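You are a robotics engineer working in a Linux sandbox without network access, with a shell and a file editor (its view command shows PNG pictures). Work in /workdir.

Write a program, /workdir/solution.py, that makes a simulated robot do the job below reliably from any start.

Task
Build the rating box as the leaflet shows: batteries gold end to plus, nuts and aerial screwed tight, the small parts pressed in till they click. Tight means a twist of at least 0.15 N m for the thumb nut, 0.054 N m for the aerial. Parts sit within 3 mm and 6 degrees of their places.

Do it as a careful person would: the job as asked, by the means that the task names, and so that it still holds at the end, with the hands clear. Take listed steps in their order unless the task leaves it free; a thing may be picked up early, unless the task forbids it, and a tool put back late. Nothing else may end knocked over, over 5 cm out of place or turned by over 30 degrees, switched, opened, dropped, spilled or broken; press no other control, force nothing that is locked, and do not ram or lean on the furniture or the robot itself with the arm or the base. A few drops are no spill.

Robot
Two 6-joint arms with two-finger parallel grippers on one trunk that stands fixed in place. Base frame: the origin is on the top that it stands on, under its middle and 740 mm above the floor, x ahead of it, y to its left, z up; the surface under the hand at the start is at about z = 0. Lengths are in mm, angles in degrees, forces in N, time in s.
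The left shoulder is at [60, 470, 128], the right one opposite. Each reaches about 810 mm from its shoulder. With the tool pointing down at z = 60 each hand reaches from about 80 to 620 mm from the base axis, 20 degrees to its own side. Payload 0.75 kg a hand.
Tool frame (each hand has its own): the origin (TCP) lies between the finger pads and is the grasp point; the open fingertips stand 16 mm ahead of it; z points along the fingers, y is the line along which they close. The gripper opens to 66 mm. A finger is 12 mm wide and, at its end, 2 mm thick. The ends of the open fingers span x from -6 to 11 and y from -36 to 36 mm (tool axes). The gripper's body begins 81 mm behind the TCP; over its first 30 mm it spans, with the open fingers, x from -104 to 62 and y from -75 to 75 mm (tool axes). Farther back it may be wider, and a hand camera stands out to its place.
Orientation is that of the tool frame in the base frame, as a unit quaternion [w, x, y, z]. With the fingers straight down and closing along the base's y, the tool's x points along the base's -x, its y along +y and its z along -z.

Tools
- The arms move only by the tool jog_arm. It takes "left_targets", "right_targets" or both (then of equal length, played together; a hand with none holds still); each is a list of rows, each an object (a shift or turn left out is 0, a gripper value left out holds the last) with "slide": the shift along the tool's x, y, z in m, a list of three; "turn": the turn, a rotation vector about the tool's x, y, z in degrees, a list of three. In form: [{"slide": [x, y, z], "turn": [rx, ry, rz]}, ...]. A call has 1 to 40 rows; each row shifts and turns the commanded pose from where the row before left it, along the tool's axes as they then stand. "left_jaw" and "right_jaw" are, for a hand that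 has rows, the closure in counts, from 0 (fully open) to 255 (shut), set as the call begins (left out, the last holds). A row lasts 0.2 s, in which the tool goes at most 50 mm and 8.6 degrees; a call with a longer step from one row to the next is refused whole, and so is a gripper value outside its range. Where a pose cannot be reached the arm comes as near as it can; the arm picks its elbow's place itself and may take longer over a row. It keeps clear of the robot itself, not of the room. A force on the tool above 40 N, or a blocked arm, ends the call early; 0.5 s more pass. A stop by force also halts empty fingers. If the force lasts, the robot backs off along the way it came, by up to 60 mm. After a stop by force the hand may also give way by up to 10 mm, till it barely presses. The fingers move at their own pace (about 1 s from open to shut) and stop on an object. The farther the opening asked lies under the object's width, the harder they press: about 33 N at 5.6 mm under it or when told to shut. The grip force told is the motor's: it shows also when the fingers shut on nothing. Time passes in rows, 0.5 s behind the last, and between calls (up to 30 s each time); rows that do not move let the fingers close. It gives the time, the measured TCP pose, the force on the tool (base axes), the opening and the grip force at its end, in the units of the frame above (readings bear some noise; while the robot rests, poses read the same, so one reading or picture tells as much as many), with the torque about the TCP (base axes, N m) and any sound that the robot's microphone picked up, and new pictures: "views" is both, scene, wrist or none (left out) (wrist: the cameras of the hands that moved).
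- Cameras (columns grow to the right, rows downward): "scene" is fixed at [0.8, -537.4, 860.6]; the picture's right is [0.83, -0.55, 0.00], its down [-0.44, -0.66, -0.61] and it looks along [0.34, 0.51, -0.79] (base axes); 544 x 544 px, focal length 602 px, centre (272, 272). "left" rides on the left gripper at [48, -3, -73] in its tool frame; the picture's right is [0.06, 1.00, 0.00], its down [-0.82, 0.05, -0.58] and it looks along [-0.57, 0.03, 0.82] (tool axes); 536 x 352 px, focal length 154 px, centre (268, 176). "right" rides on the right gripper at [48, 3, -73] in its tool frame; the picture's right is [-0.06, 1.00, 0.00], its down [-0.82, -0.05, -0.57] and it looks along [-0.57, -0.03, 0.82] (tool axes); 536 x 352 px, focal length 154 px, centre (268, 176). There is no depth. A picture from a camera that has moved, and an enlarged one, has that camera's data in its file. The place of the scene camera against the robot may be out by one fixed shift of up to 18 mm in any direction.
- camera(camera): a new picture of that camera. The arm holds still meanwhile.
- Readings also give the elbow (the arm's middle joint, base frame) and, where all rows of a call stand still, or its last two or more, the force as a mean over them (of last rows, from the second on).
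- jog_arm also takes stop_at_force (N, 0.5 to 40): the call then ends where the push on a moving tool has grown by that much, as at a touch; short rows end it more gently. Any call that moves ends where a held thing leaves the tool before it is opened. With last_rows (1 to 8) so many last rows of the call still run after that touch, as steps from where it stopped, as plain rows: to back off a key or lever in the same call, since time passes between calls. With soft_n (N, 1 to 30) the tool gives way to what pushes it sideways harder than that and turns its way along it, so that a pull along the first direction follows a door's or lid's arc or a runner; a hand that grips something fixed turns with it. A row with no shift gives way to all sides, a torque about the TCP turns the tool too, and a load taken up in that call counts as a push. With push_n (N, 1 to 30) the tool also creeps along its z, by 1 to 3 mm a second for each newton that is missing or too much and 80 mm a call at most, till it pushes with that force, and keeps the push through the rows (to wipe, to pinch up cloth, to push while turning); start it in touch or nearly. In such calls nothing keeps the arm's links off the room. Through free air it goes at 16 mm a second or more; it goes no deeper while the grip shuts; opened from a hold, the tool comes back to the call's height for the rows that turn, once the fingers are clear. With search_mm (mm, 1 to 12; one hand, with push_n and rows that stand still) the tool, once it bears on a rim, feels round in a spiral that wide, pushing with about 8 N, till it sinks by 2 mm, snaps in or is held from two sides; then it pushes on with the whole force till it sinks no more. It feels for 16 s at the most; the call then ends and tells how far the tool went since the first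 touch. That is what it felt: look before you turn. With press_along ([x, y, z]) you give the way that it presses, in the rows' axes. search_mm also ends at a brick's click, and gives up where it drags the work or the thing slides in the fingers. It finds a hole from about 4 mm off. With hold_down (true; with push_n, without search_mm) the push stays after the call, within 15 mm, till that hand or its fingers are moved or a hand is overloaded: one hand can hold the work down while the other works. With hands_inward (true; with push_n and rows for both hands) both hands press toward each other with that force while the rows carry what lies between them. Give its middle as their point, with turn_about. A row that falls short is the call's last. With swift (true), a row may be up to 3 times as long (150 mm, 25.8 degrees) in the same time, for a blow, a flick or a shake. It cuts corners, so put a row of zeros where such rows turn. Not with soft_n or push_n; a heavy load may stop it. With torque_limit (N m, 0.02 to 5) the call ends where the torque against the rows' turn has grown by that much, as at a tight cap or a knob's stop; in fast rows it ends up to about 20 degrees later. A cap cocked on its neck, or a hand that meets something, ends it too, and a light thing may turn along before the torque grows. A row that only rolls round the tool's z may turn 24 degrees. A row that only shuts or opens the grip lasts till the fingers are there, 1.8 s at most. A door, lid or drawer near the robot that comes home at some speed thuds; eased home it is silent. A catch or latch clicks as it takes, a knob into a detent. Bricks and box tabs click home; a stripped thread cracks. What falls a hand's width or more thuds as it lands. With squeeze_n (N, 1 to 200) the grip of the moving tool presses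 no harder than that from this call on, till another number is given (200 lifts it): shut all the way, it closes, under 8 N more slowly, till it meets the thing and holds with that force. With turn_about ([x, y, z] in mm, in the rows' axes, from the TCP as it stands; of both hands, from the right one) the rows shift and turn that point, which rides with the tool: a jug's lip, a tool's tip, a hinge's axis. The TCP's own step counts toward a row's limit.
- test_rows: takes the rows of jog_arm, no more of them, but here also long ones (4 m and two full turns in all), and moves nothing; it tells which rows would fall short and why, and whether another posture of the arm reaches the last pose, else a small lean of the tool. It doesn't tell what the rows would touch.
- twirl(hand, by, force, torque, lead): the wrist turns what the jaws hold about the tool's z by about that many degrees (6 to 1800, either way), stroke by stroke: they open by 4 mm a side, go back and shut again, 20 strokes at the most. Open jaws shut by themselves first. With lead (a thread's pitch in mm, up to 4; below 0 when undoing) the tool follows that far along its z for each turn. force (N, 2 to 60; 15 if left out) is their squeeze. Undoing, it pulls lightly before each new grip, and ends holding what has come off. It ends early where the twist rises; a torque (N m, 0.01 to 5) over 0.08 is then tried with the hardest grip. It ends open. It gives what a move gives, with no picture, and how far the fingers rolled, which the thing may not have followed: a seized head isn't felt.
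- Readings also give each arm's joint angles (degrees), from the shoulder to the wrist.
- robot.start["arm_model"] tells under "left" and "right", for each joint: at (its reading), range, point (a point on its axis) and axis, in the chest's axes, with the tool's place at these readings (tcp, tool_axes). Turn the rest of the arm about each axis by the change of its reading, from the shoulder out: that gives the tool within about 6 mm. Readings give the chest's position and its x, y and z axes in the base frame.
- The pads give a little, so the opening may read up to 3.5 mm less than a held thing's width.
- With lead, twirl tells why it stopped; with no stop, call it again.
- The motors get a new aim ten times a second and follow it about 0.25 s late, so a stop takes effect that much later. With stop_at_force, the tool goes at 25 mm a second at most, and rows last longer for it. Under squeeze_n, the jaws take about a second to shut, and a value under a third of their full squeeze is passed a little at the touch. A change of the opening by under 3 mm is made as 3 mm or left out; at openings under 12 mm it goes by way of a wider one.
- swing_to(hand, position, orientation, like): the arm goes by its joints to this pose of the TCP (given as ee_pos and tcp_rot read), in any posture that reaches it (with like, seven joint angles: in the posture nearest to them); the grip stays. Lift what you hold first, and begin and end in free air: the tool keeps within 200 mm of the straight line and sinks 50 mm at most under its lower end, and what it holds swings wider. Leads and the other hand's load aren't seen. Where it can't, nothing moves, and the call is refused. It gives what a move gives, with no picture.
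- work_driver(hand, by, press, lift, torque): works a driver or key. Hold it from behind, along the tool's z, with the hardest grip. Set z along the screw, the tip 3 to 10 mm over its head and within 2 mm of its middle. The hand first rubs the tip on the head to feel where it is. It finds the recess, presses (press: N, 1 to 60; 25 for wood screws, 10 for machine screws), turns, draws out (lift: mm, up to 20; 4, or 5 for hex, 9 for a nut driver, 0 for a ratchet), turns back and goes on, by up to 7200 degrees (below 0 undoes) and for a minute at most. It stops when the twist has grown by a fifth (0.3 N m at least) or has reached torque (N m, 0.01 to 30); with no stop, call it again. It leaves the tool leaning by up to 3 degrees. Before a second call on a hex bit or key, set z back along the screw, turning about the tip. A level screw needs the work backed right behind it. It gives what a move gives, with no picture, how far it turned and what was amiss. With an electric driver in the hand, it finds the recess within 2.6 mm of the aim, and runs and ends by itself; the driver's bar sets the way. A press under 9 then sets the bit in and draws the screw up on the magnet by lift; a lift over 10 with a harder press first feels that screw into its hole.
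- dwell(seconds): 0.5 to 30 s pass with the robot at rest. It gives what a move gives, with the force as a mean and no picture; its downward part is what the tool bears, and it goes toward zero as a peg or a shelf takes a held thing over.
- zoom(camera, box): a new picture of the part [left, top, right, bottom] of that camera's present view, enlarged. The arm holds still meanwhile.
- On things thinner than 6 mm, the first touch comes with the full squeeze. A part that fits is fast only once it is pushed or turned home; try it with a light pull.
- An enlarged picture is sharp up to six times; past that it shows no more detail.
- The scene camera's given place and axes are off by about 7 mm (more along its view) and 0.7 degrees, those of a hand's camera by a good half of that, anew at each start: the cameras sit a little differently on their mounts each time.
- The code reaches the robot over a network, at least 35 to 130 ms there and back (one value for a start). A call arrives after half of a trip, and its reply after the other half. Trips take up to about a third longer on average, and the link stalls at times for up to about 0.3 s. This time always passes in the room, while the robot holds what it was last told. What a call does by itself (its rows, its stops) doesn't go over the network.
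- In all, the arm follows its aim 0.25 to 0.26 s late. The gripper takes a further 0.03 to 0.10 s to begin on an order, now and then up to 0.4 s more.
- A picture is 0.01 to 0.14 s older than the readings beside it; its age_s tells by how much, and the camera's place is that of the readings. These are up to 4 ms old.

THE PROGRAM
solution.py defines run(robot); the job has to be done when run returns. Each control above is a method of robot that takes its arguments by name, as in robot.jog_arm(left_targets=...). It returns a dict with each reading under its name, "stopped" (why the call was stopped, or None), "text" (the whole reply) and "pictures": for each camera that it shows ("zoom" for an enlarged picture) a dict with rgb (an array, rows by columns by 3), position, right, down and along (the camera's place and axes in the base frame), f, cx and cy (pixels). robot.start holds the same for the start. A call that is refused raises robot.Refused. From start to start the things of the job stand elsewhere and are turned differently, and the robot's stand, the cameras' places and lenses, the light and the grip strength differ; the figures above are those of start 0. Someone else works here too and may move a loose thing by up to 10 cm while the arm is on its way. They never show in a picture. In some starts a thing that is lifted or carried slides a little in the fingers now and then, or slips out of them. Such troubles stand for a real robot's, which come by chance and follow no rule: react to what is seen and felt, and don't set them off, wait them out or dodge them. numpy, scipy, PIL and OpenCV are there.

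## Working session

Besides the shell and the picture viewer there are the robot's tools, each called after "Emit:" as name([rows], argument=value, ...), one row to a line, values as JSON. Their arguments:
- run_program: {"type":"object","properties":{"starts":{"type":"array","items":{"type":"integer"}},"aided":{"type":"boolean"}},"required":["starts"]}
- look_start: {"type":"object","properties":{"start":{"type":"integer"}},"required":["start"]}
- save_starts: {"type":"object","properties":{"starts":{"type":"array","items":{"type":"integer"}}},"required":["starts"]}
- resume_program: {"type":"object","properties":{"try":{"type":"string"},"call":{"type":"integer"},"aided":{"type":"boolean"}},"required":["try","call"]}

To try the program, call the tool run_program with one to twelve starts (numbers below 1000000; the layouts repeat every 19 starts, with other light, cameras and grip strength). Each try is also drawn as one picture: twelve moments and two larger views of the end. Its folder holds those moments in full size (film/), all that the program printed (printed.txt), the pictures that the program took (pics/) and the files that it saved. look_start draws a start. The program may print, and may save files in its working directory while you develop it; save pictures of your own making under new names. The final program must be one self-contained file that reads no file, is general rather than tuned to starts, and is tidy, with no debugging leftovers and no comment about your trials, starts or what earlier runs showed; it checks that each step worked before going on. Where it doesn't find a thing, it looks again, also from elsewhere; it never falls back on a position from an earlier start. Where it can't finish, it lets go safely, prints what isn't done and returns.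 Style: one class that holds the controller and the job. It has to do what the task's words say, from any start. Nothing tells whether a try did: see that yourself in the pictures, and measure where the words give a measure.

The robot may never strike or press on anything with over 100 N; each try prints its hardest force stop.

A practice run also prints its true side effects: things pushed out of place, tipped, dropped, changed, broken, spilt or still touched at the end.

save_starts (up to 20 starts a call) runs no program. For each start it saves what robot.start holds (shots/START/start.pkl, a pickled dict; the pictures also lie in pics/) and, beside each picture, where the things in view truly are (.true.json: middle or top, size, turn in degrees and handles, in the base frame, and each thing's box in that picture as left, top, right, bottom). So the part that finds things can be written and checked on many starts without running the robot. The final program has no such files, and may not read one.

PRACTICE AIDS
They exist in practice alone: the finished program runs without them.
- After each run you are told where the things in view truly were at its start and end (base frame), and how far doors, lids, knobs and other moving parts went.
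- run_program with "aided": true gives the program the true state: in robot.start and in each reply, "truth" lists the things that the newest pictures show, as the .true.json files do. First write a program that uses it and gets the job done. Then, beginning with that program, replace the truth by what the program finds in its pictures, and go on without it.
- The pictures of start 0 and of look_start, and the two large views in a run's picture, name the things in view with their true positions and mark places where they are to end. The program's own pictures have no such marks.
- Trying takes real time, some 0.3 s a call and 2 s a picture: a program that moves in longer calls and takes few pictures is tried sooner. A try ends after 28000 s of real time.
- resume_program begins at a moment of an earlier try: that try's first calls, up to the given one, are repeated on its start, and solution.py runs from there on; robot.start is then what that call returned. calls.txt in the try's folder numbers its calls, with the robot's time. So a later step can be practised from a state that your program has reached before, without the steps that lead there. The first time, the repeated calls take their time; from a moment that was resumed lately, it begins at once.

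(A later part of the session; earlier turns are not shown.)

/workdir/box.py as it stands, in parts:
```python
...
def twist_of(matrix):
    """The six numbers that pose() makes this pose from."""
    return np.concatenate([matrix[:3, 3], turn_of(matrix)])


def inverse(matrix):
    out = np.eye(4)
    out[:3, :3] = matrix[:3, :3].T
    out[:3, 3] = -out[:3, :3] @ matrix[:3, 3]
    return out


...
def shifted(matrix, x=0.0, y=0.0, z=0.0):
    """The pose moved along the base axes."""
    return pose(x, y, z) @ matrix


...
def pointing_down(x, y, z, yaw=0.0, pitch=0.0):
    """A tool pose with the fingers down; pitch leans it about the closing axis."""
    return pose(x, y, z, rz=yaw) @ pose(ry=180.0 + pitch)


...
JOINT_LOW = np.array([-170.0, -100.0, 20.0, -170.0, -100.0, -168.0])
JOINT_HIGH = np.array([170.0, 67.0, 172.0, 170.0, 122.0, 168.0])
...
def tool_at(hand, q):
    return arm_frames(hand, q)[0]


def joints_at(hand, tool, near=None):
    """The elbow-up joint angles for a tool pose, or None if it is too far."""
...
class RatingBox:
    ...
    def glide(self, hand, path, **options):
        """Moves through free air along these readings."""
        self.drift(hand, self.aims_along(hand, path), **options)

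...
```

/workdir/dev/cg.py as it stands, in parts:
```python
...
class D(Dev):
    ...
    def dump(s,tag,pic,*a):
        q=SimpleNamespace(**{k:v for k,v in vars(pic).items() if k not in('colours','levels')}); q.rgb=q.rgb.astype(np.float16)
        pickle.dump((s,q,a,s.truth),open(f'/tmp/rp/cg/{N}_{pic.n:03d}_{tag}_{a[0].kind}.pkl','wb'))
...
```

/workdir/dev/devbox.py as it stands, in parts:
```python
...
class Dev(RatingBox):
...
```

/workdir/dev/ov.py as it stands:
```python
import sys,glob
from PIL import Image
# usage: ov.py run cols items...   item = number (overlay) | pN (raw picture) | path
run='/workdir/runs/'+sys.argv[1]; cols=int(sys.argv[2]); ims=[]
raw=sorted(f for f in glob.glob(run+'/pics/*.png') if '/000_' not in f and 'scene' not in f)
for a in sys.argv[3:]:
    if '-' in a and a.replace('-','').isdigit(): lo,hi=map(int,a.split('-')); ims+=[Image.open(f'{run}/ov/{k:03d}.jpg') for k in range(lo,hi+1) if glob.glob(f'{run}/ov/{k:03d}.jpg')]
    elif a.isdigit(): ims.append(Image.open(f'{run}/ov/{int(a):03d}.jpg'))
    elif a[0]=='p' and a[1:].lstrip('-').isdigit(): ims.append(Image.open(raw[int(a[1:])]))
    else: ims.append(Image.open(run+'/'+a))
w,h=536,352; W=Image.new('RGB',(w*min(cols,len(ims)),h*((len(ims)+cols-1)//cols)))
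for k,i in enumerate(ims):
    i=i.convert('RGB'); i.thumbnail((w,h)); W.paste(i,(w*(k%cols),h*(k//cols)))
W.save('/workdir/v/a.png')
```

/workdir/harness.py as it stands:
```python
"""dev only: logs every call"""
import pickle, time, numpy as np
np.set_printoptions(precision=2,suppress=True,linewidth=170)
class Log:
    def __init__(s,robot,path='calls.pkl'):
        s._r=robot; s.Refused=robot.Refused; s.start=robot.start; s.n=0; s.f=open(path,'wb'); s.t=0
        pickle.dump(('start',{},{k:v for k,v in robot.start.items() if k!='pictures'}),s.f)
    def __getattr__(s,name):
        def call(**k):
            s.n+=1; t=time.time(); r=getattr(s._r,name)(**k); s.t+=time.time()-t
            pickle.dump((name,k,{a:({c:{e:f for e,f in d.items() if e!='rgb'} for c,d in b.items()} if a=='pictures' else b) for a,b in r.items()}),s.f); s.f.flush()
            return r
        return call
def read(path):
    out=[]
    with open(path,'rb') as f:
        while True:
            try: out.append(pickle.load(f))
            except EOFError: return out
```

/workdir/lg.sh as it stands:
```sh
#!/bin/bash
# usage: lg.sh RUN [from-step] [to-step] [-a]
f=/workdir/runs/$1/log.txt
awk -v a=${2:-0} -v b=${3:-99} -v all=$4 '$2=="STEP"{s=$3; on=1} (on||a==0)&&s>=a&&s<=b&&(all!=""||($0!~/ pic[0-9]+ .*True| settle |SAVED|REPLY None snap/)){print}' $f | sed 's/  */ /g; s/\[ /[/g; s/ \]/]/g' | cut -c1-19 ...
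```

```bash
cd /workdir; ./lg.sh 052_start34 5 5 | cut -c1-150 | head -60; ./lg.sh 052_start34 15 15 | cut -c1-170 | head -40
```

```text
211 STEP 5 hood
211 PLAN hood left cost 5.6 final True from [445. 66. 0.] to [340. -36. 4.] pitch 0 0s
230 CLASP hood True open 55.5 pad [1.9 0. 1.8]
239 HOVER off [-0.1 0.2 19.6] lean 0.1 pad [1.1 -0.1 1.6] q [60. 53. 37. 1. 92. 149.] truetilt [1]
240 PUSH 5 off [-1.5 -0.6 8.4] lean 0.6 F [0.8 -4.8 4.3] open 55.5 
241 GAUGE [-2.3 -0.7 8.3] lean 3 pic 61 true []
242 PUSH 8 search off [-0.3 2. 8.5] lean 2.0 F [3.8 -3.4 7.4] open 55.5 since the first touch: [-3.3, 2.1, -0.4]
243 GAUGE [-0.6 2.1 8.6] lean 3 pic 62 true []
254 HOVER off [1.4 0.9 15.9] lean 0.1 pad [0.9 -0.1 1.4] q [60. 54. 36. 1. 93. 149.] truetilt [4]
255 PUSH 5 off [-0.6 -0.1 8.3] lean 0.8 F [2.2 -4.4 3.8] open 55.5 
256 GAUGE [-1.4 -0.1 8.3] lean 3 pic 64 true []
257 PUSH 8 search off [0.2 2.6 8.5] lean 2.3 F [6.3 -6.4 6.2] open 55.5 since the first touch: [-3.6, 1.6, -0.2]
258 GAUGE [-0. 2.7 8.7] lean 3 pic 65 true []
270 HOVER off [1.5 1. 17.5] lean 0.2 pad [0.8 -0.1 1.2] q [60. 54. 35. 1. 94. 149.] truetilt [4]
271 PUSH 5 off [-0.9 -0. 8.4] lean 0.9 F [2.5 -4.3 3.3] open 55.5 
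272 GAUGE [-1.7 -0. 8.4] lean 3 pic 67 true []
273 PUSH 8 search off [-1.1 2.7 8.1] lean 2.3 F [7.1 -6. 6.6] open 55.5 since the first touch: [-3.5, 0.5, -0.2]
274 GAUGE [-1.3 2.8 8.4] lean 3 pic 68 true []
277 SETDOWN hood [140. 50. 0.]
282 PUSH 4 F [0.1 -0.2 3.2] open 55.5 
285 LETGO z 3.4 rose [0.6 1.3 35.9]
286 SETBACK RuntimeError: the hood would not go in []
290 FOUND hood ([133.0, 88.0, 28.0], 0) pics 70-70 true ['([130.0, 90.0, 28.0], 0)']
290 PLAN hood right cost 2.5 final True from [133. 88. 0.] to [343. -33. 6.] pitch 0 0s
310 CLASP hood True open 55.5 pad [1.7 -0. 1.8]
318 HOVER off [-0.5 0.4 16.8] lean 0.5 pad [1.7 -0. 1.7] q [56. 36. 69. 4. 74. 144.] truetilt [1]
319 PUSH 5 off [1. -0.7 1.2] lean 0.1 F [0.1 0. 3.9] open 55.5 
320 GAUGE [1. -0.7 1.2] lean 0 pic 78 true [(38.0, 1)]
323 LETGO z 9.2 rose [0.3 -0.4 33.3]
324 INSPECT off [-0. 0. 0.3] lean 0.1 pic 79 true [(38.0, 0)]
325 TRUE chassis [340.0, -32.0] 92.0 | hood [-1. 0. 38.] yaw 0 tilt 0
729 STEP 15 aerial
729 PLAN aerial right cost 5.9 final False from [236. -253. 4.] to [160. 0. 0.] pitch 0 2s
737 CLASP aerial True open 13.3 pad [2. -0. 11.7]
738 SETDOWN aerial [160. 0. 0.]
743 PUSH 4 F [1.1 1.3 3.3] open 13.3 click
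746 LETGO z 0.4 rose [-0.7 -1.9 32.7]
747 PLAN aerial left cost 0.9 final True from [160. 1. 0.] to [330. 87. 52.] pitch 0 0s
760 CLASP aerial True open 13.3 pad [2. 0. 12.5]
769 HOVER off [0.2 -0.4 12.1] lean 0.2 pad [1.7 0.1 12.6] q [54. 25. 79. 0. 78. -6.] truetilt [1]
770 PUSH 5 off [-0.1 -0.5 4.5] lean 0.3 F [0.2 -0.8 4.1] open 13.3 
771 GAUGE [-0.1 -0.8 3.5] lean 1 pic 148 true [(98.0, 1)]
778 RUNDOWN 330 [0.03 -0.01 0.05 -0.02] from z 95.1 drift [0.3 -0.9 3.]
780 pic149 aerial False score 0.00 share 0.00 moved [0. -0. -0. 0. 0. 0.]
781 pic150 aerial False score 0.46 share 0.38 moved [0. -0. -0. 0. 0. -0.]
784 pic151 aerial False score 0.35 share 0.31 moved [0. -0. -0. -0. -0. 0.]
784 SETBACK RuntimeError: the aerial did not stay in its place ['inspect']
790 SIGHTED [152, 153, 154] [(0.86, 90, [424, 204, 8]), (0.76, 90, [405, 193, 8]), (0.74, 90, [446, 213, 8]), (0.72, 180, [405, 194, 38])]
794 EXAMINE [155, 156] [(0.79, 90, [420, 201, 8]), (0.63, 90, [401, 192, 8]), (0.54, 90, [454, 221, 8]), (0.45, 180, [417, 216, 38])]
795 FOUND aerial ([423.0, 199.0, 7.0], 89) pics 152-156 true ['([417.0, 206.0, 8.0], 90)']
795 PLAN aerial left cost 17.8 final False from [456. 217. 6.] to [449. 243. 7.] pitch 0 10s
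807 CLASP aerial True open 13.3 pad [2.9 0. 12.2]
808 SETDOWN aerial [449. 243. 7.]
810 SLID aerial [0.7 0. 0.2] [0. -5. 0.] pic 159 tilt 87 true []
812 PUSH 4 F [-1.7 0.6 5.8] open 13.3 
815 LETGO z 5.4 rose [-0.2 0.4 32.]
816 PLAN aerial left cost 12.7 final False from [447. 243. 7.] to [390. 390. 0.] pitch 44 5s
829 CLASP aerial True open 13.3 pad [6. 0. 15.6]
830 SETDOWN aerial [390. 390. 0.]
832 SLID aerial [2. 0.6 -1.9] [-0. 2. -1.] pic 162 tilt 2 true []
834 PUSH 4 F [-0.1 1.7 4.4] open 13.3 
837 LETGO z 1.0 rose [0.2 -0.5 32.]
838 PLAN aerial left cost 0.9 final True from [389. 390. 0.] to [332. 87. 52.] pitch 0 0s
847 CLASP aerial True open 13.3 pad [0.4 0. 12.1]
854 HOVER off [0.3 0.1 12.5] lean 0.3 pad [-0. 0.1 12.] q [54. 25. 79. 1. 78. -7.] truetilt []
855 PUSH 5 off [-1. -1. 1.3] lean 0.1 F [0.9 -2.1 4.1] open 13.3 
856 GAUGE [-0.9 -1.4 0.3] lean 1 pic 167 true []
873 REPLY stopped in row 35 (left hand): the torque grew by the amount asked; the commanded pose is now the measured one None 
875 RUNDOWN 1182 [0. -0.05 0. -0.02 0.04 -0.05 -0.01 0. 0.02 0.01 -0.14 -0.01] from z 90.6 drift [-0.8 0.4 0.2]
877 INSPECT off [0.2 -0.3 -0.5] lean 0.9 pic 168 true []
892 TIGHTEN 0.163 [0.01 0.05 0.02 0.03 0.02 0.16 0.09 0.14 0.2 0.24] from z 86.8 drift [-0.3 -0.1 0.7]
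```

```bash
cd /workdir; python dev/ov.py 052_start34 3 57 58 59 61 148 167; ./lg.sh 052_start34 5 5 -a | sed -n 1,28p | cut -c1-130; grep -h -A3 'HOVER' runs/052*/log.txt >/dev/null; for r in runs/052*; do echo -n "${r:9} "; ./lg.sh ${r:5} 15 15 | grep -E 'PUSH 5|GAUGE|RUNDOWN' | head -3 | sed -E 's/^[0-9]+ //; s/F \[.*//; s/pic [0-9]+//; s/RUNDOWN ([0-9-]+) .*/RD \1/' | tr '\n' '|'; echo; done
```

```text
211 STEP 5 hood
211 PLAN hood left cost 5.6 final True from [445. 66. 0.] to [340. -36. 4.] pitch 0 0s
213 pic54 chassis True score 0.84 share 0.86 moved [-0.8 2.6 -1.6 1. 0. -0.2]
214 settle 1 [-0.6 0.4 0.7] [0.3 0.4 0.]
215 pic55 chassis True score 0.87 share 0.88 moved [0.1 1.3 -0.4 0.4 -0. -0.]
216 settle 1 [-0.2 1.5 -3.5] [0.3 0. -0.]
217 pic56 chassis True score 0.88 share 0.85 moved [0.1 0.3 0.1 0.1 -0. 0.]
220 pic57 hood True score 0.87 share 0.68 moved [-10.6 -6.7 -3. -0.9 1.1 -0.1]
222 settle 2 [-1.2 1.2 -0.8] [0.3 0.2 0.2]
223 pic58 hood True score 0.92 share 0.65 moved [-0.6 -0.5 -0.6 0. 0. -0.1]
227 settle 4 [-0.3 -0.1 -0.7] [-0.1 0.1 -0.1]
230 CLASP hood True open 55.5 pad [1.9 0. 1.8]
233 pic59 hood True score 0.92 share 0.71 moved [0.1 0.8 0.2 0. 0. -0.1]
233 pic59 hood True score 0.92 share 0.70 moved [0.1 0.8 0.2 0. 0. -0.1]
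235 settle 2 [-2.6 -0.3 -1.9] [0.4 -0. -0.1]
236 pic60 hood True score 0.96 share 0.69 moved [0. -0. -0. -0.1 -0.1 0.]
236 pic60 hood True score 0.96 share 0.69 moved [0.1 -0. -0. -0.2 -0.1 0.]
239 settle 3 [-0.1 -0.2 1.1] [-0.1 0.1 -0.1]
239 HOVER off [-0.1 0.2 19.6] lean 0.1 pad [1.1 -0.1 1.6] q [60. 53. 37. 1. 92. 149.] truetilt [1]
240 PUSH 5 off [-1.5 -0.6 8.4] lean 0.6 F [0.8 -4.8 4.3] open 55.5 
241 pic61 hood True score 0.94 share 0.72 moved [0.1 -0.8 -0.1 -2.4 -0.3 -0.]
241 pic61 hood True score 0.93 share 0.72 moved [0.2 -0.9 0. -2.5 -0.5 -0.]
241 GAUGE [-2.3 -0.7 8.3] lean 3 pic 61 true []
242 PUSH 8 search off [-0.3 2. 8.5] lean 2.0 F [3.8 -3.4 7.4] open 55.5 since the first touch: [-3.3, 2.1, -0.4]
243 pic62 hood True score 0.93 share 0.70 moved [0.1 -0.3 0.1 -0.9 -0.2 0.1]
243 pic62 hood True score 0.93 share 0.70 moved [0.1 -0.4 0.3 -1.1 -0.2 0.1]
243 GAUGE [-0.6 2.1 8.6] lean 3 pic 62 true []
247 pic63 hood True score 0.93 share 0.71 moved [0.1 -0.2 0.1 -0.8 -0.2 0.1]
start20 PUSH 5 off [0. 1. 2.2] lean 0.0 |GAUGE [-0.1 0.3 0.7] lean 0  true [(92.0, 18)]|RD 120|
start21 PUSH 5 off [-0.6 -0.5 1.5] lean 0.4 |GAUGE [-0.7 -1. -0.4] lean 0  true [(93.0, 0)]|RD 1180|
start22 PUSH 5 off [-0.9 0.9 0.6] lean 0.3 |GAUGE [-1.4 1.1 -0.1] lean 1  true []|RD 1160|
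start25 PUSH 5 off [-0.3 -0.1 1.1] lean 0.1 |GAUGE [-0.7 -0.2 0.6] lean 0  true [(93.0, 0)]|RD 1188|
start31 PUSH 5 off [-1.1 0.4 0.1] lean 0.5 |GAUGE [-1.2 0.8 -0.9] lean 0  true []|RD 1209|
start32 PUSH 5 off [-0.3 0.4 1.5] lean 0.1 |GAUGE [-0.8 0.5 -0.2] lean 0  true [(93.0, 0)]|RD 1185|
start33 
start34 PUSH 5 off [-0.1 -0.5 4.5] lean 0.3 |GAUGE [-0.1 -0.8 3.5] lean 1  true [(98.0, 1)]|RD 330|
start35 PUSH 5 off [0.1 0.5 2.7] lean 0.2 |GAUGE [-0.1 0.5 1.5] lean 1  true [(93.0, 0)]|RD 1181|
start36 PUSH 5 off [0.8 -0.1 3.4] lean 0.8 |GAUGE [0.2 -0.5 3.] lean 1  true []|RD 1074|
start37 PUSH 5 off [-0.8 -1. 1.5] lean 0.3 |GAUGE [-0.7 -1.1 1.1] lean 1  true [(93.0, 0)]|RD 1086|
start38 PUSH 5 off [-0.3 0.6 0.8] lean 0.2 |GAUGE [-0.3 0.7 1.] lean 0  true [(93.0, 0)]|RD 1097|
```

View /workdir/v/a.png

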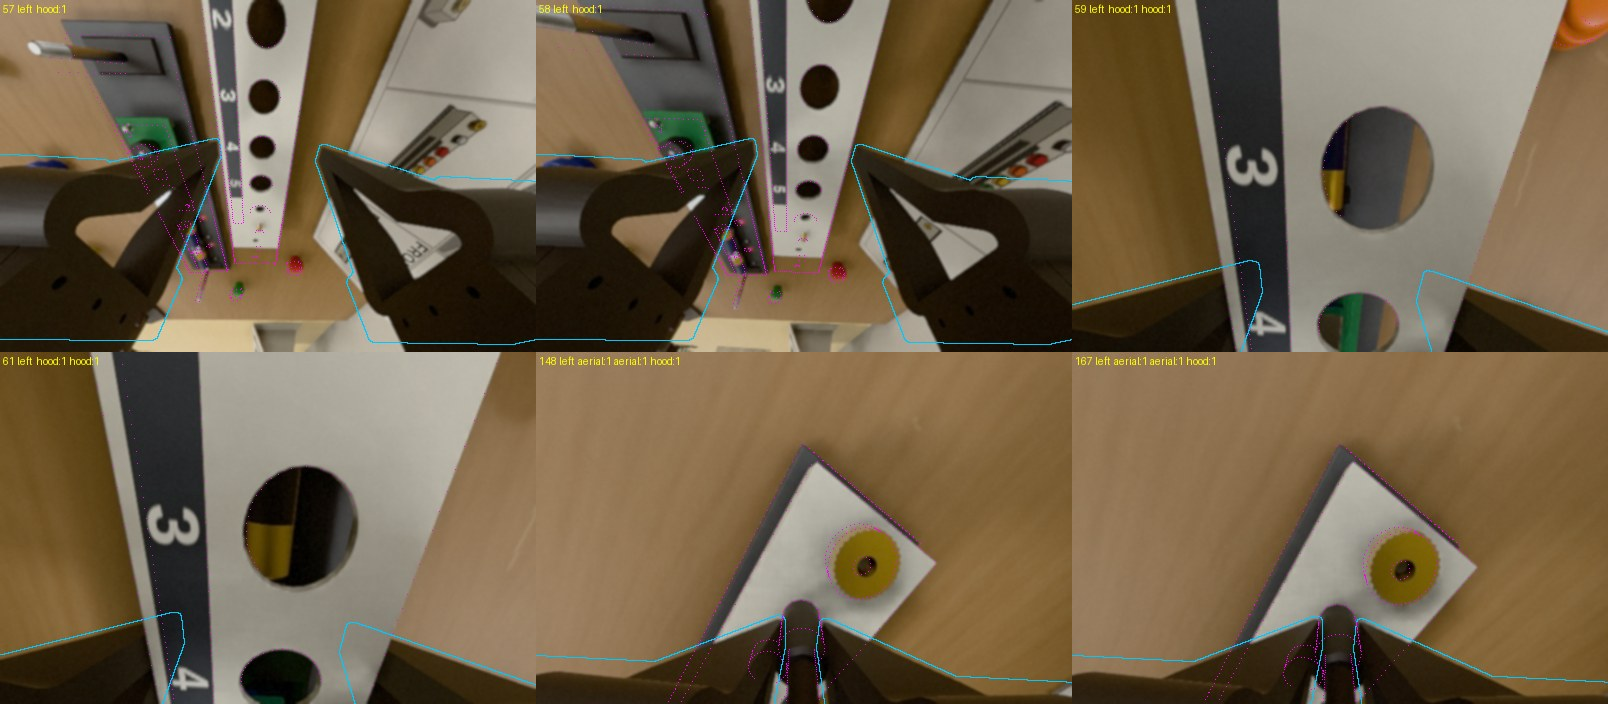

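```bash
cd /workdir; cat > dev/gz.py <<'E'
import sys,glob,re,numpy as np,collections
SE=dict(battery=21,board=24,radio=31,buzzer=31,hood=37,nut=62,knob=62,lens=58,aerial=90,button=54)
for pat in sys.argv[1:]:
    R=collections.defaultdict(list)
    for f in sorted(glob.glob(pat+'/log.txt')):
        for l in open(f):
            w=l.split()
            if len(w)<3: continue
            if w[1]=='STEP': k=w[3] if w[3] in SE else 'button'
            if w[1]=='PUSH' and 'off [' in l: p=float(re.search(r'off \[(.*?)\]',l)[1].split()[2])
            if w[1] in('GAUGE','INSPECT'):
                m=re.search(r'\[(.*?)\].*true \[\(([\d.]+), (\d+)\)\]',l)
                if m: R[k,w[1]].append(float(m[1].split()[2])-(float(m[2])-SE[k]))
                if m and w[1]=='GAUGE': R[k,'PUSH'].append(p-(float(m[2])-SE[k]))
    print(pat)
    for k in SE: print('  ',k,*[f'{t} n{len(v)} {np.mean(v):.1f}±{np.std(v):.1f} [{min(v):.1f},{max(v):.1f}]' for t in('PUSH','GAUGE','INSPECT') if (v:=R[k,t])],sep=' | ')
E
python dev/gz.py 'runs/05[01]*' 'runs/052*'
```

```text
runs/05[01]*
   | battery | PUSH n43 -0.5±1.1 [-3.8,1.9] | GAUGE n43 -0.5±0.8 [-1.9,2.3] | INSPECT n43 -0.4±1.2 [-2.3,2.6]
   | board | PUSH n22 0.5±0.5 [-0.7,1.3] | GAUGE n22 0.6±0.8 [-2.6,1.8] | INSPECT n18 0.3±0.5 [-0.7,1.5]
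   | radio | PUSH n23 -1.5±3.0 [-9.4,3.5] | GAUGE n23 -1.4±2.6 [-7.5,1.9] | INSPECT n21 -1.1±1.6 [-4.6,1.1]
   | buzzer | PUSH n20 0.1±0.7 [-1.5,1.5] | GAUGE n20 0.0±0.7 [-1.1,1.4] | INSPECT n17 0.1±0.3 [-0.8,0.5]
   | hood | PUSH n18 -0.4±1.1 [-3.2,2.0] | GAUGE n18 -0.4±0.7 [-1.4,1.5] | INSPECT n15 -0.9±0.2 [-1.2,-0.6]
   | nut | PUSH n42 -0.7±1.5 [-7.8,1.9] | GAUGE n42 -0.9±2.0 [-9.1,2.5] | INSPECT n90 0.0±0.2 [-0.4,0.4]
   | knob | PUSH n4 0.2±0.5 [-0.3,0.9] | GAUGE n4 0.1±0.7 [-0.9,1.0] | INSPECT n13 -0.3±0.3 [-0.8,0.1]
   | lens | PUSH n13 -0.9±3.9 [-10.1,1.3] | GAUGE n13 -0.6±4.0 [-9.9,1.8] | INSPECT n12 -0.2±0.9 [-1.6,1.9]
   | aerial | PUSH n10 -2.2±0.9 [-4.0,-0.6] | GAUGE n10 -2.9±0.7 [-4.2,-1.5] | INSPECT n20 -0.8±0.5 [-1.6,0.0]
   | button | PUSH n35 -0.2±1.3 [-3.1,2.2] | GAUGE n35 -0.2±1.4 [-2.8,1.9] | INSPECT n76 0.7±0.9 [-1.1,3.3]
runs/052*
   | battery | PUSH n26 -0.5±1.4 [-5.4,1.7] | GAUGE n26 -0.5±1.3 [-4.1,1.9] | INSPECT n26 -0.5±1.1 [-1.8,2.9]
   | board | PUSH n12 0.4±0.5 [-0.9,0.9] | GAUGE n12 0.4±0.9 [-2.3,1.6] | INSPECT n11 0.4±0.4 [-0.2,1.2]
   | radio | PUSH n13 -0.4±0.6 [-1.6,0.7] | GAUGE n13 -0.5±0.9 [-2.7,0.4] | INSPECT n11 -0.5±0.5 [-1.2,0.4]
   | buzzer | PUSH n11 -0.1±0.6 [-1.1,0.8] | GAUGE n11 -0.1±0.7 [-1.3,1.4] | INSPECT n11 0.1±0.5 [-0.8,1.2]
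   | hood | PUSH n15 -0.5±0.6 [-1.2,0.5] | GAUGE n15 -0.4±0.5 [-1.1,0.5] | INSPECT n11 -0.8±0.1 [-1.0,-0.7]
   | nut | PUSH n23 -0.6±1.0 [-3.5,0.7] | GAUGE n23 -0.4±0.6 [-1.9,0.9] | INSPECT n74 0.0±0.3 [-0.5,0.7]
   | knob | PUSH n3 -0.4±0.0 [-0.4,-0.3] | GAUGE n3 -0.5±0.1 [-0.6,-0.3] | INSPECT n11 -0.3±0.3 [-0.8,0.2]
   | lens | PUSH n18 1.2±0.5 [0.0,1.9] | GAUGE n18 0.8±2.1 [-4.6,2.8] | INSPECT n11 0.1±0.9 [-1.6,1.6]
   | aerial | PUSH n8 -1.5±1.1 [-3.5,0.2] | GAUGE n8 -2.5±1.0 [-4.5,-1.3] | INSPECT n15 -0.5±0.5 [-1.1,0.3]
   | button | PUSH n32 0.3±1.0 [-1.9,2.8] | GAUGE n32 0.5±0.9 [-1.8,2.4] | INSPECT n57 0.5±0.7 [-1.2,1.7]
```

```bash
cd /workdir; ./lg.sh 052_start20 14 14 | cut -c1-130 | grep -v held; ./lg.sh 052_start21 14 14 | cut -c1-130 | grep -v held;  ./lg.sh 052_start22 10 10 | cut -c1-130; ./lg.sh 052_start36 15 15 | cut -c1-150;  ./lg.sh 052_start35 15 15 | cut -c1-150
```

```text
633 STEP 14 lens
633 PLAN lens right cost 10.4 final False from [283. -474. 20.] to [150. -40. 20.] pitch 0 2s
641 CLASP lens True open 14.4 pad [3.4 0. 15.5]
642 SETDOWN lens [150. -40. 20.]
647 PUSH 4 F [0.1 0.4 3.] open 14.4 click
650 LETGO z 20.0 rose [-0.4 -1.9 34.]
651 PLAN lens left cost 5.3 final False from [149. -39. 20.] to None pitch 0 0s
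662 CLASP lens True open 14.4 pad [2.1 -0. 14.4]
682 CLASP lens True open 14.1 pad [1.9 -0. 14.8]
682 RECEIVED right [1.8 -0. 27.3]
687 SLID lens [1.9 -0.1 0.9] [0. 0. 0.] pic 122 tilt 1 true [2]
687 PLAN lens right cost 0.8 final True from [236. -300. 231.] to [324. -164. 47.] pitch 1 0s
695 HOVER off [0.6 0.2 8.3] lean 0.2 pad [4. -0.1 15.] q [51. 14. 100. -3. 67. -36.] truetilt [2]
696 PUSH 5 off [0.7 0.2 2.1] lean 0.1 F [0.5 0.9 4.] open 14.3 
697 SLID lens [-4.4 -0. 5.9] [0. 0. 0.] pic 125 tilt 0 true [2]
697 GAUGE [-4.5 0.3 -3.4] lean 0 pic 125 true [(59.0, 2)]
703 HOVER off [1.2 0. 8.7] lean 0.1 pad [4. -0.2 14.7] q [51. 14. 100. -3. 67. -36.] truetilt [2]
704 PUSH 5 off [0.9 0.2 2.4] lean 0.1 F [1.2 2. 3.2] open 14.3 
705 pic127 lens False score 0.00 share 0.00 moved [0. -0. 0. 0. -0. -0.]
705 GAUGE [-0.2 0. 2.9] lean 0 pic 127 true [(59.0, 2)]
706 PUSH 8 search off [-0.3 0.5 2.] lean 0.5 F [-1.8 -1.6 10.2] open 14.3 since the first touch: [0.4, 0.8, -0.1]
707 pic128 lens False score 0.00 share 0.00 moved [-0. 0. 0. -0. 0. 0.]
707 GAUGE [-1.6 0.5 2.9] lean 0 pic 128 true [(59.0, 2)]
708 PUSH 10 off [-0.1 0.6 1.8] lean 0.5 F [-0.4 -0.3 10.6] open 14.3 
709 PUSH 15 off [0.2 0.1 1.2] lean 0.4 F [-2. -1.2 15.4] open 14.3 click
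713 LETGO z 48.3 rose [-3.5 -3. 22.5]
714 INSPECT off [-0.2 0. 1.3] lean 0.2 pic 129 true [(58.0, 0)]
715 TRUE chassis [320.0, -69.0] -92.0 | lens [98. 3. 58.] yaw -41 tilt 0
606 STEP 14 lens
606 PLAN lens right cost 5.4 final False from [225. -316. 20.] to None pitch 0 0s
614 CLASP lens True open 14.5 pad [2.9 0. 15.1]
637 CLASP lens True open 14.3 pad [3.7 -0. 14.6]
637 RECEIVED left [3.8 -0.1 27.1]
642 PLAN lens left cost 0.8 final True from [234. 301. 236.] to [296. 137. 47.] pitch 1 0s
650 HOVER off [-0.5 0.2 7.7] lean 0.2 pad [4.9 -0. 14.4] q [56. 14. 100. -2. 65. -35.] truetilt [1]
651 PUSH 5 off [0. -0.2 2.8] lean 0.1 F [-2.2 3.6 10.7] open 14.3 
652 SLID lens [-3.2 0.4 5.3] [0. 0. 0.] pic 120 tilt 0 true [2]
652 GAUGE [-2.4 -0.6 -3.6] lean 0 pic 120 true [(59.0, 2)]
653 PUSH 8 search off [0.1 -0.3 2.8] lean 0.2 F [-3.6 5. 10.1] open 14.3 since the first touch: [-0.1, 0.0, 0.0]
654 GAUGE [-0.4 -0.3 2.8] lean 0 pic 121 true [(59.0, 2)]
655 PUSH 10 off [1. -0. 2.9] lean 0.4 F [-0.6 -0.3 10.1] open 14.3 
656 PUSH 15 off [0.6 0.1 1.6] lean 0.4 F [0.5 -1.4 14.6] open 14.3 click
659 LETGO z 48.7 rose [0.1 2. 27.6]
660 INSPECT off [0. -0.1 -0.1] lean 2.6 pic 122 true [(58.0, 0)]
661 TRUE chassis [295.0, 45.0] 90.0 | lens [98. 4. 58.] yaw 80 tilt 0
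611 STEP 10 yellow
620 SIGHTED [117, 118, 119] [(0.63, 180, [331, -68, 65]), (0.61, 90, [329, -63, 66]), (0.6, 72, [333, -66, 66]), (0.58, 122, [329,
629 SIGHTED [117, 118, 119, 120, 121, 122] [(0.76, 0, [390, -293, 12]), (0.69, 122, [387, -290, 15]), (0.67, 90, [388, -292, 13]),
633 EXAMINE [123, 124] [(0.74, 0, [391, -298, 12]), (0.65, 90, [391, -300, 13]), (0.64, 122, [392, -301, 15]), (0.62, 180, [391, -
633 pic123 yellow False score 0.58 share 0.78 moved [0. 0. 0. 0. 0. 0.]
634 FOUND yellow ([392.0, -297.0, 12.0], 3) pics 117-124 true ['([385.0, -293.0, 12.0], 0)']
634 PLAN yellow right cost 3.0 final True from [392. -297. 0.] to [326. 89. 42.] pitch 20 0s
647 CLASP yellow True open 25.4 pad [4.2 -0. 12.6]
654 HOVER off [-0.5 -0. 15.5] lean 0.2 pad [3.3 0.1 13.1] q [63. 39. 61. 6. 56. -13.] truetilt [5]
655 PUSH 5 off [0.6 -0.2 9.4] lean 0.2 F [-1.7 -2.9 5.] open 25.4 
656 SLID yellow [-0.5 -0.1 1.3] [-0. -4. 0.] pic 129 tilt 5 true [5]
656 GAUGE [-1.7 0.2 8.7] lean 5 pic 129 true [(63.0, 5)]
657 REPLY stopped in row 2 (right hand): it sank and bears again, or is held from two sides; the commanded pose is now the measure
657 PUSH 8 search off [0.1 -0.1 1.8] lean 1.0 F [-0.5 -1. 3.] open 25.4 since the first touch: [0.2, -0.2, -7.5]
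658 GAUGE [-0.4 0.1 1.9] lean 2 pic 130 true [(56.0, 4)]
659 PUSH 10 off [-0.2 -0.1 1.3] lean 1.5 F [-0.6 -2.2 11.2] open 25.4 
660 PUSH 15 off [-0.3 0. 1.3] lean 2.2 F [0.3 0.2 14.7] open 25.4 
661 PUSH 20 off [-0.5 0.1 1.4] lean 2.8 F [-0.6 -1.1 20.9] open 25.4 
662 SLID yellow [-3.2 -0. 4.5] [0. -0. -0.] pic 131 tilt 4 true [4]
662 GAUGE [-5. 1.4 -0.8] lean 3 pic 131 true [(55.0, 4)]
672 HOVER off [1.1 -0.5 12.2] lean 0.1 pad [3.1 0. 13.5] q [63. 39. 62. 6. 55. -13.] truetilt [4]
673 PUSH 5 off [-0.2 -0.3 2.6] lean 0.2 F [-1.8 -1.3 7.5] open 25.4 click
678 LETGO z 44.6 rose [-1.6 -1.5 30.6]
679 INSPECT off [0.3 -0.1 -1.2] lean 0.7 pic 133 true [(54.0, 0)]
680 TRUE chassis [312.0, 86.0] -87.0 | yellow [-4. 4. 54.] yaw 176 tilt 0
631 STEP 15 aerial
631 PLAN aerial right cost 4.3 final True from [331. -143. 3.] to [338. 17. 53.] pitch 0 0s
641 CLASP aerial True open 13.3 pad [1.1 -0. 12.5]
649 HOVER off [-0.3 -0.2 13.2] lean 0.3 pad [0.7 -0.1 12.8] q [61. 45. 43. 1. 88. -97.] truetilt []
650 PUSH 5 off [0.8 -0.1 3.4] lean 0.8 F [1.5 0.9 1.1] open 13.3 
651 GAUGE [0.2 -0.5 3.] lean 1 pic 130 true []
674 REPLY stopped in row 4 (right hand): the torque grew by the amount asked; the commanded pose is now the measured one None 
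676 RUNDOWN 1074 [0.02 -0.02 0.07 -0.05 0.01 -0.01 0.08 -0.04 0.04 -0.02 0.06 0. 0.08 -0.03 -0.1 0.01] from z 90.9 drift [2.2 -1.1 -1.3]
678 INSPECT off [0. -0.2 -0.3] lean 0.2 pic 131 true []
696 TIGHTEN 0.118 [-0.04 0.06 0.03 0.03 0.05 0.14 0.15 0.15 0.14 0.15 0.19] from z 89.7 drift [0.4 1. 3.]
698 INSPECT off [-0. -0.1 -0.4] lean 0.4 pic 132 true []
698 SETBACK RuntimeError: a pose is out of reach ['rise', 'line_to', 'joints_for']
699 TRUE chassis [358.0, 139.0] -100.0
701 END 16 fitted, setbacks 1 pics 132 wall 1239 robot 1062 cpu 93
702 FINAL chassis [358.0, 139.0] -100.0 | lens [98. 3. 58.] yaw -100 tilt 0 | knob [-113. 4. 62.] yaw -161 tilt 0 | blue [65. 3. 54.] yaw 170 tilt 0 |
660 STEP 15 aerial
660 PLAN aerial right cost 0.9 final True from [131. -161. 5.] to [272. -107. 53.] pitch 0 0s
669 CLASP aerial True open 13.5 pad [-0.1 0. 11.5]
679 HOVER off [-0. 0.7 13.4] lean 0.2 pad [0.2 -0.2 12.] q [57. 16. 94. 5. 73. 1.] truetilt [2, 0]
680 PUSH 5 off [0.1 0.5 2.7] lean 0.2 F [-0.3 1.1 2.8] open 13.5 
681 GAUGE [-0.1 0.5 1.5] lean 1 pic 130 true [(93.0, 0)]
698 REPLY stopped in row 35 (right hand): the torque grew by the amount asked; the commanded pose is now the measured one None 
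700 RUNDOWN 1181 [0.03 -0.05 0.03 0.01 0.04 -0.05 0.07 -0.04 0.08 -0.04 -0.11 -0.04] from z 92.7 drift [-0.8 0.6 0.2]
702 INSPECT off [0. 0.3 -0.] lean 0.3 pic 131 true [(91.0, 0)]
714 TIGHTEN 0.123 [-0.01 0.02 -0.01 0.03 0. 0.08 0.12 0.14 0.14] from z 88.7 drift [-0.4 0.5 0.8]
716 INSPECT off [0. 0.2 -0.1] lean 0.3 pic 132 true [(91.0, 0)]
718 TRUE chassis [263.0, 19.0] -90.0 | aerial [122. 4. 91.] yaw -173 tilt 0
719 END 16 fitted, setbacks 1 pics 132 wall 1346 robot 1166 cpu 93
720 FINAL chassis [263.0, 19.0] -90.0 | aerial [122. 4. 91.] yaw -173 tilt 0 | lens [98. 4. 58.] yaw -106 tilt 0 | knob [-113. 5. 62.] yaw -13 tilt 0 
```

```bash
cd /workdir; cat > solution.py <<'E'
import sys,os; sys.path[:0]=['/workdir/dev']
from devbox import *
def run(robot):
    b=Dev(Log(robot)); rng=np.random.default_rng(0); out=[]; hand='left'; arm=b.arms[hand]
    b.glide(hand,[joints_at(hand,pointing_down(330,300,200))])
    def test(tools):
        rows=[]; at=tool_at(hand,arm.aim)
        for t in tools:
            d=twist_of(inverse(at)@t); rows.append({'slide':(d[:3]/1000).tolist(),'turn':d[3:].tolist()}); at=t
        return robot.test_rows(left_targets=rows)
    for i in range(420):
        centre,(lo,hi)=((np.array([60,470.]),(-100,40)),(np.array([0,0.]),(-20,100)))[i%3==2]
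        a=math.radians(rng.uniform(lo,hi)); u=np.array([math.cos(a),math.sin(a)]); z=rng.choice([6,30,60]); yaw=rng.uniform(-180,180); pitch=rng.choice([0,0,-10,10,-20,20,-32,35])
        far,near=(pointing_down(*(centre+r*u),z,yaw,pitch) for r in (260,70))
        q=joints_at(hand,far)
        if q is None or (q<JOINT_LOW).any() or (q>JOINT_HIGH).any(): continue
        way=[tool_at(hand,x) for x in np.linspace(arm.aim,joints_at(hand,shifted(far,z=60)),7)[1:]]+[far]
        way+=[pointing_down(*(centre+r*u),z,yaw,pitch) for r in range(250,69,-10)]
        try: r=test(way)
        except robot.Refused as e: print('refused',e); continue
        if len(out)<3: print({k:v for k,v in r.items() if k!='pictures'})
        out.append((centre,u,z,yaw,pitch,r['text']))
    pickle.dump(out,open('probe.pkl','wb'))
E
```

```text
(no output)
```

Emit:
run_program(starts=[33], aided=true)

```text
start 33: the program crashed; ended at 4 s after 51 calls; force stops 0; side effects: none; picture: runs/053_start33/film.png
truly, at the start (base frame, mm): rating box chassis middle [362.0, 137.0, 33.0], turned -88.0 degrees; circuit board middle [207.0, 428.0, 22.0], turned -95.0 degrees; rating box hood middle [485.0, 165.0, 28.0], turned 89.0 degrees; battery middle [426.0, 419.0, 15.0], turned -119.0 degrees; battery middle [470.0, 395.0, 15.0], turned -119.0 degrees; radio module middle [191.0, 107.0, 8.0], turned 126.0 degrees; buzzer middle [109.0, 41.0, 8.0], turned -12.0 degrees; thumb nut middle [85.0, 182.0, 9.0], turned -146.0 degrees; thumb nut middle [250.0, 17.0, 9.0], turned -140.0 degrees; red push button middle [208.0, -289.0, 12.0], turned -73.0 degrees; orange push button middle [384.0, -112.0, 12.0], turned 6.0 degrees; yellow push button middle [538.0, -166.0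, 12.0], turned -146.0 degrees; green push button middle [466.0, -160.0, 12.0], turned -98.0 degrees; blue push button middle [326.0, -80.0, 12.0], turned 165.0 degrees; volume knob middle [105.0, -61.0, 9.0], turned 140.0 degrees; lamp lens middle [273.0, -51.0, 10.0], turned 105.0 degrees
truly, at the end (base frame, mm): rating box chassis middle [362.0, 137.0, 33.0], turned -88.0 degrees; circuit board middle [207.0, 428.0, 22.0], turned -95.0 degrees; rating box hood middle [485.0, 165.0, 28.0], turned 89.0 degrees; battery middle [426.0, 419.0, 15.0], turned -119.0 degrees; battery middle [470.0, 395.0, 15.0], turned -119.0 degrees; radio module middle [191.0, 107.0, 8.0], turned 126.0 degrees; buzzer middle [109.0, 41.0, 8.0], turned -12.0 degrees; thumb nut middle [85.0, 182.0, 9.0], turned -146.0 degrees; thumb nut middle [250.0, 17.0, 9.0], turned -140.0 degrees; red push button middle [208.0, -289.0, 12.0], turned -73.0 degrees; orange push button middle [384.0, -112.0, 12.0], turned 6.0 degrees; yellow push button middle [538.0, -166.0, 12.0], turned -146.0 degrees; green push button middle [466.0, -160.0, 12.0], turned -98.0 degrees; blue push button middle [326.0, -80.0, 12.0], turned 165.0 degrees; volume knob middle [105.0, -61.0, 9.0], turned 140.0 degrees; lamp lens middle [273.0, -51.0, 10.0], turned 105.0 degrees
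': [50.0, 14.0, 14.0], 'yaw': -119.0, 'tilt': 10, 'foot_top_z': [7.0, 23.0]}, {'name': 'battery', 'centre': [470.0, 395.0, 15.0], 'size': [50.0, 14.0, 14.0], 'yaw': -119.0, 'tilt': 10, 'foot_top_z': [7.0, 23.0]}, {'name': 'radio module', 'centre': [191.0, 107.0, 8.0], 'size': [26.0, 22.0, 16.0], 'yaw': 126.0, 'tilt': 0, 'foot_top_z': [0.0, 16.0]}, {'name': 'buzzer', 'centre': [109.0, 41.0, 8.0], 'size': [18.0, 18.0, 15.0], 'yaw': -12.0, 'tilt': 0, 'foot_top_z': [0.0, 15.0]}, {'name': 'thumb nut', 'centre': [85.0, 182.0, 9.0], 'size': [22.0, 22.0, 18.0], 'yaw': -146.0, 'tilt': 0, 'foot_top_z': [0.0, 18.0]}, {'name': 'thumb nut', 'centre': [250.0, 17.0, 9.0], 'size': [22.0, 22.0, 18.0], 'yaw': -140.0, 'tilt': 0, 'foot_top_z': [0.0, 18.0]}, {'name': 'red push button', 'centre': [208.0, -289.0, 12.0], 'size': [27.0, 27.0, 24.0], 'yaw': -73.0, 'tilt': 0, 'foot_top_z': [0.0, 24.0]}, {'name': 'orange push button', 'centre': [384.0, -112.0, 12.0], 'size': [27.0, 27.0, 24.0], 'yaw': 6.0, 'tilt': 0, 'foot_top_z': [0.0, 24.0]}, {'name': 'yellow push button', 'centre': [538.0, -166.0, 12.0], 'size': [27.0, 27.0, 24.0], 'yaw': -146.0, 'tilt': 0, 'foot_top_z': [0.0, 24.0]}, {'name': 'green push button', 'centre': [466.0, -160.0, 12.0], 'size': [27.0, 27.0, 24.0], 'yaw': -98.0, 'tilt': 0, 'foot_top_z': [0.0, 24.0]}, {'name': 'blue push button', 'centre': [326.0, -80.0, 12.0], 'size': [27.0, 27.0, 24.0], 'yaw': 165.0, 'tilt': 0, 'foot_top_z': [0.0, 24.0]}, {'name': 'volume knob', 'centre': [105.0, -61.0, 9.0], 'size': [21.0, 21.0, 18.0], 'yaw': 140.0, 'tilt': 0, 'foot_top_z': [0.0, 18.0]}, {'name': 'lamp lens', 'centre': [273.0, -51.0, 10.0], 'size': [16.0, 16.0, 20.0], 'yaw': 105.0, 'tilt': 180, 'foot_top_z': [0.0, 20.0]}]}
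Traceback (most recent call last):
  File "solution.py", line 17, in run
    way=[tool_at(hand,x) for x in np.linspace(arm.aim,joints_at(hand,shifted(far,z=60)),7)[1:]]+[far]
                                  ~~~~~~~~~~~^^^^^^^^^^^^^^^^^^^^^^^^^^^^^^^^^^^^^^^^^^^^^
TypeError: unsupported operand type(s) for -: 'NoneType' and 'float'
```

```bash
cd /workdir; grep -o "'text': '[^']*'" runs/053_start33/printed.txt | head -3 | cut -c1-1100; head -c 600 runs/053_start33/printed.txt
python - <<'E'
s=open('/workdir/solution.py').read()
s=s.replace("        if q is None or","        if q is None or joints_at(hand,shifted(far,z=60)) is None or").replace("        if len(out)<3: print({k:v for k,v in r.items() if k!='pictures'})\n","").replace("r['text']))","r['text'].split('truth')[0]))").replace("range(420)","range(700)")
open('/workdir/solution.py','w').write(s)
E
```

```text
{'stopped': None, 'text': "left hand would fall short: row 19, 20, 21, 22, 23, 24, 25, 26 (row 19: the arm would meet the robot's body; short by 4.0 mm and 0.0 degrees; no clear posture reaches the last pose from here)", 'left hand would fall short': "row 19, 20, 21, 22, 23, 24, 25, 26 (row 19: the arm would meet the robot's body; short by 4.0 mm and 0.0 degrees; no clear posture reaches the last pose from here)", 'truth': [{'name': 'rating box chassis', 'centre': [362.0, 137.0, 33.0], 'size': [344.0, 72.0, 65.0], 'yaw': -88.0, 'tilt': 0, 'foot_top_z': [0.0, 65.0]}, {'name': 'circuit board', '
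```

Emit:
run_program(starts=[33], aided=true)

```text
start 33: the program ran to its end; ended at 34 s after 651 calls; force stops 0; side effects: none; picture: runs/054_start33/film.png
truly, at the start (base frame, mm): rating box chassis middle [362.0, 137.0, 33.0], turned -88.0 degrees; circuit board middle [207.0, 428.0, 22.0], turned -95.0 degrees; rating box hood middle [485.0, 165.0, 28.0], turned 89.0 degrees; battery middle [426.0, 419.0, 15.0], turned -119.0 degrees; battery middle [470.0, 395.0, 15.0], turned -119.0 degrees; radio module middle [191.0, 107.0, 8.0], turned 126.0 degrees; buzzer middle [109.0, 41.0, 8.0], turned -12.0 degrees; thumb nut middle [85.0, 182.0, 9.0], turned -146.0 degrees; thumb nut middle [250.0, 17.0, 9.0], turned -140.0 degrees; red push button middle [208.0, -289.0, 12.0], turned -73.0 degrees; orange push button middle [384.0, -112.0, 12.0], turned 6.0 degrees; yellow push button middle [538.0, -166.0, 12.0], turned -146.0 degrees; green push button middle [466.0, -160.0, 12.0], turned -98.0 degrees; blue push button middle [326.0, -80.0, 12.0], turned 165.0 degrees; volume knob middle [105.0, -61.0, 9.0], turned 140.0 degrees; lamp lens middle [273.0, -51.0, 10.0], turned 105.0 degrees
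truly, at the end (base frame, mm): rating box chassis middle [362.0, 137.0, 33.0], turned -88.0 degrees; circuit board middle [207.0, 428.0, 22.0], turned -95.0 degrees; rating box hood middle [485.0, 165.0, 28.0], turned 89.0 degrees; battery middle [426.0, 419.0, 15.0], turned -119.0 degrees; battery middle [470.0, 395.0, 15.0], turned -119.0 degrees; radio module middle [191.0, 107.0, 8.0], turned 126.0 degrees; buzzer middle [109.0, 41.0, 8.0], turned -12.0 degrees; thumb nut middle [85.0, 182.0, 9.0], turned -146.0 degrees; thumb nut middle [250.0, 17.0, 9.0], turned -140.0 degrees; red push button middle [208.0, -289.0, 12.0], turned -73.0 degrees; orange push button middle [384.0, -112.0, 12.0], turned 6.0 degrees; yellow push button middle [538.0, -166.0, 12.0], turned -146.0 degrees; green push button middle [466.0, -160.0, 12.0], turned -98.0 degrees; blue push button middle [326.0, -80.0, 12.0], turned 165.0 degrees; volume knob middle [105.0, -61.0, 9.0], turned 140.0 degrees; lamp lens middle [273.0, -51.0, 10.0], turned 105.0 degrees
```

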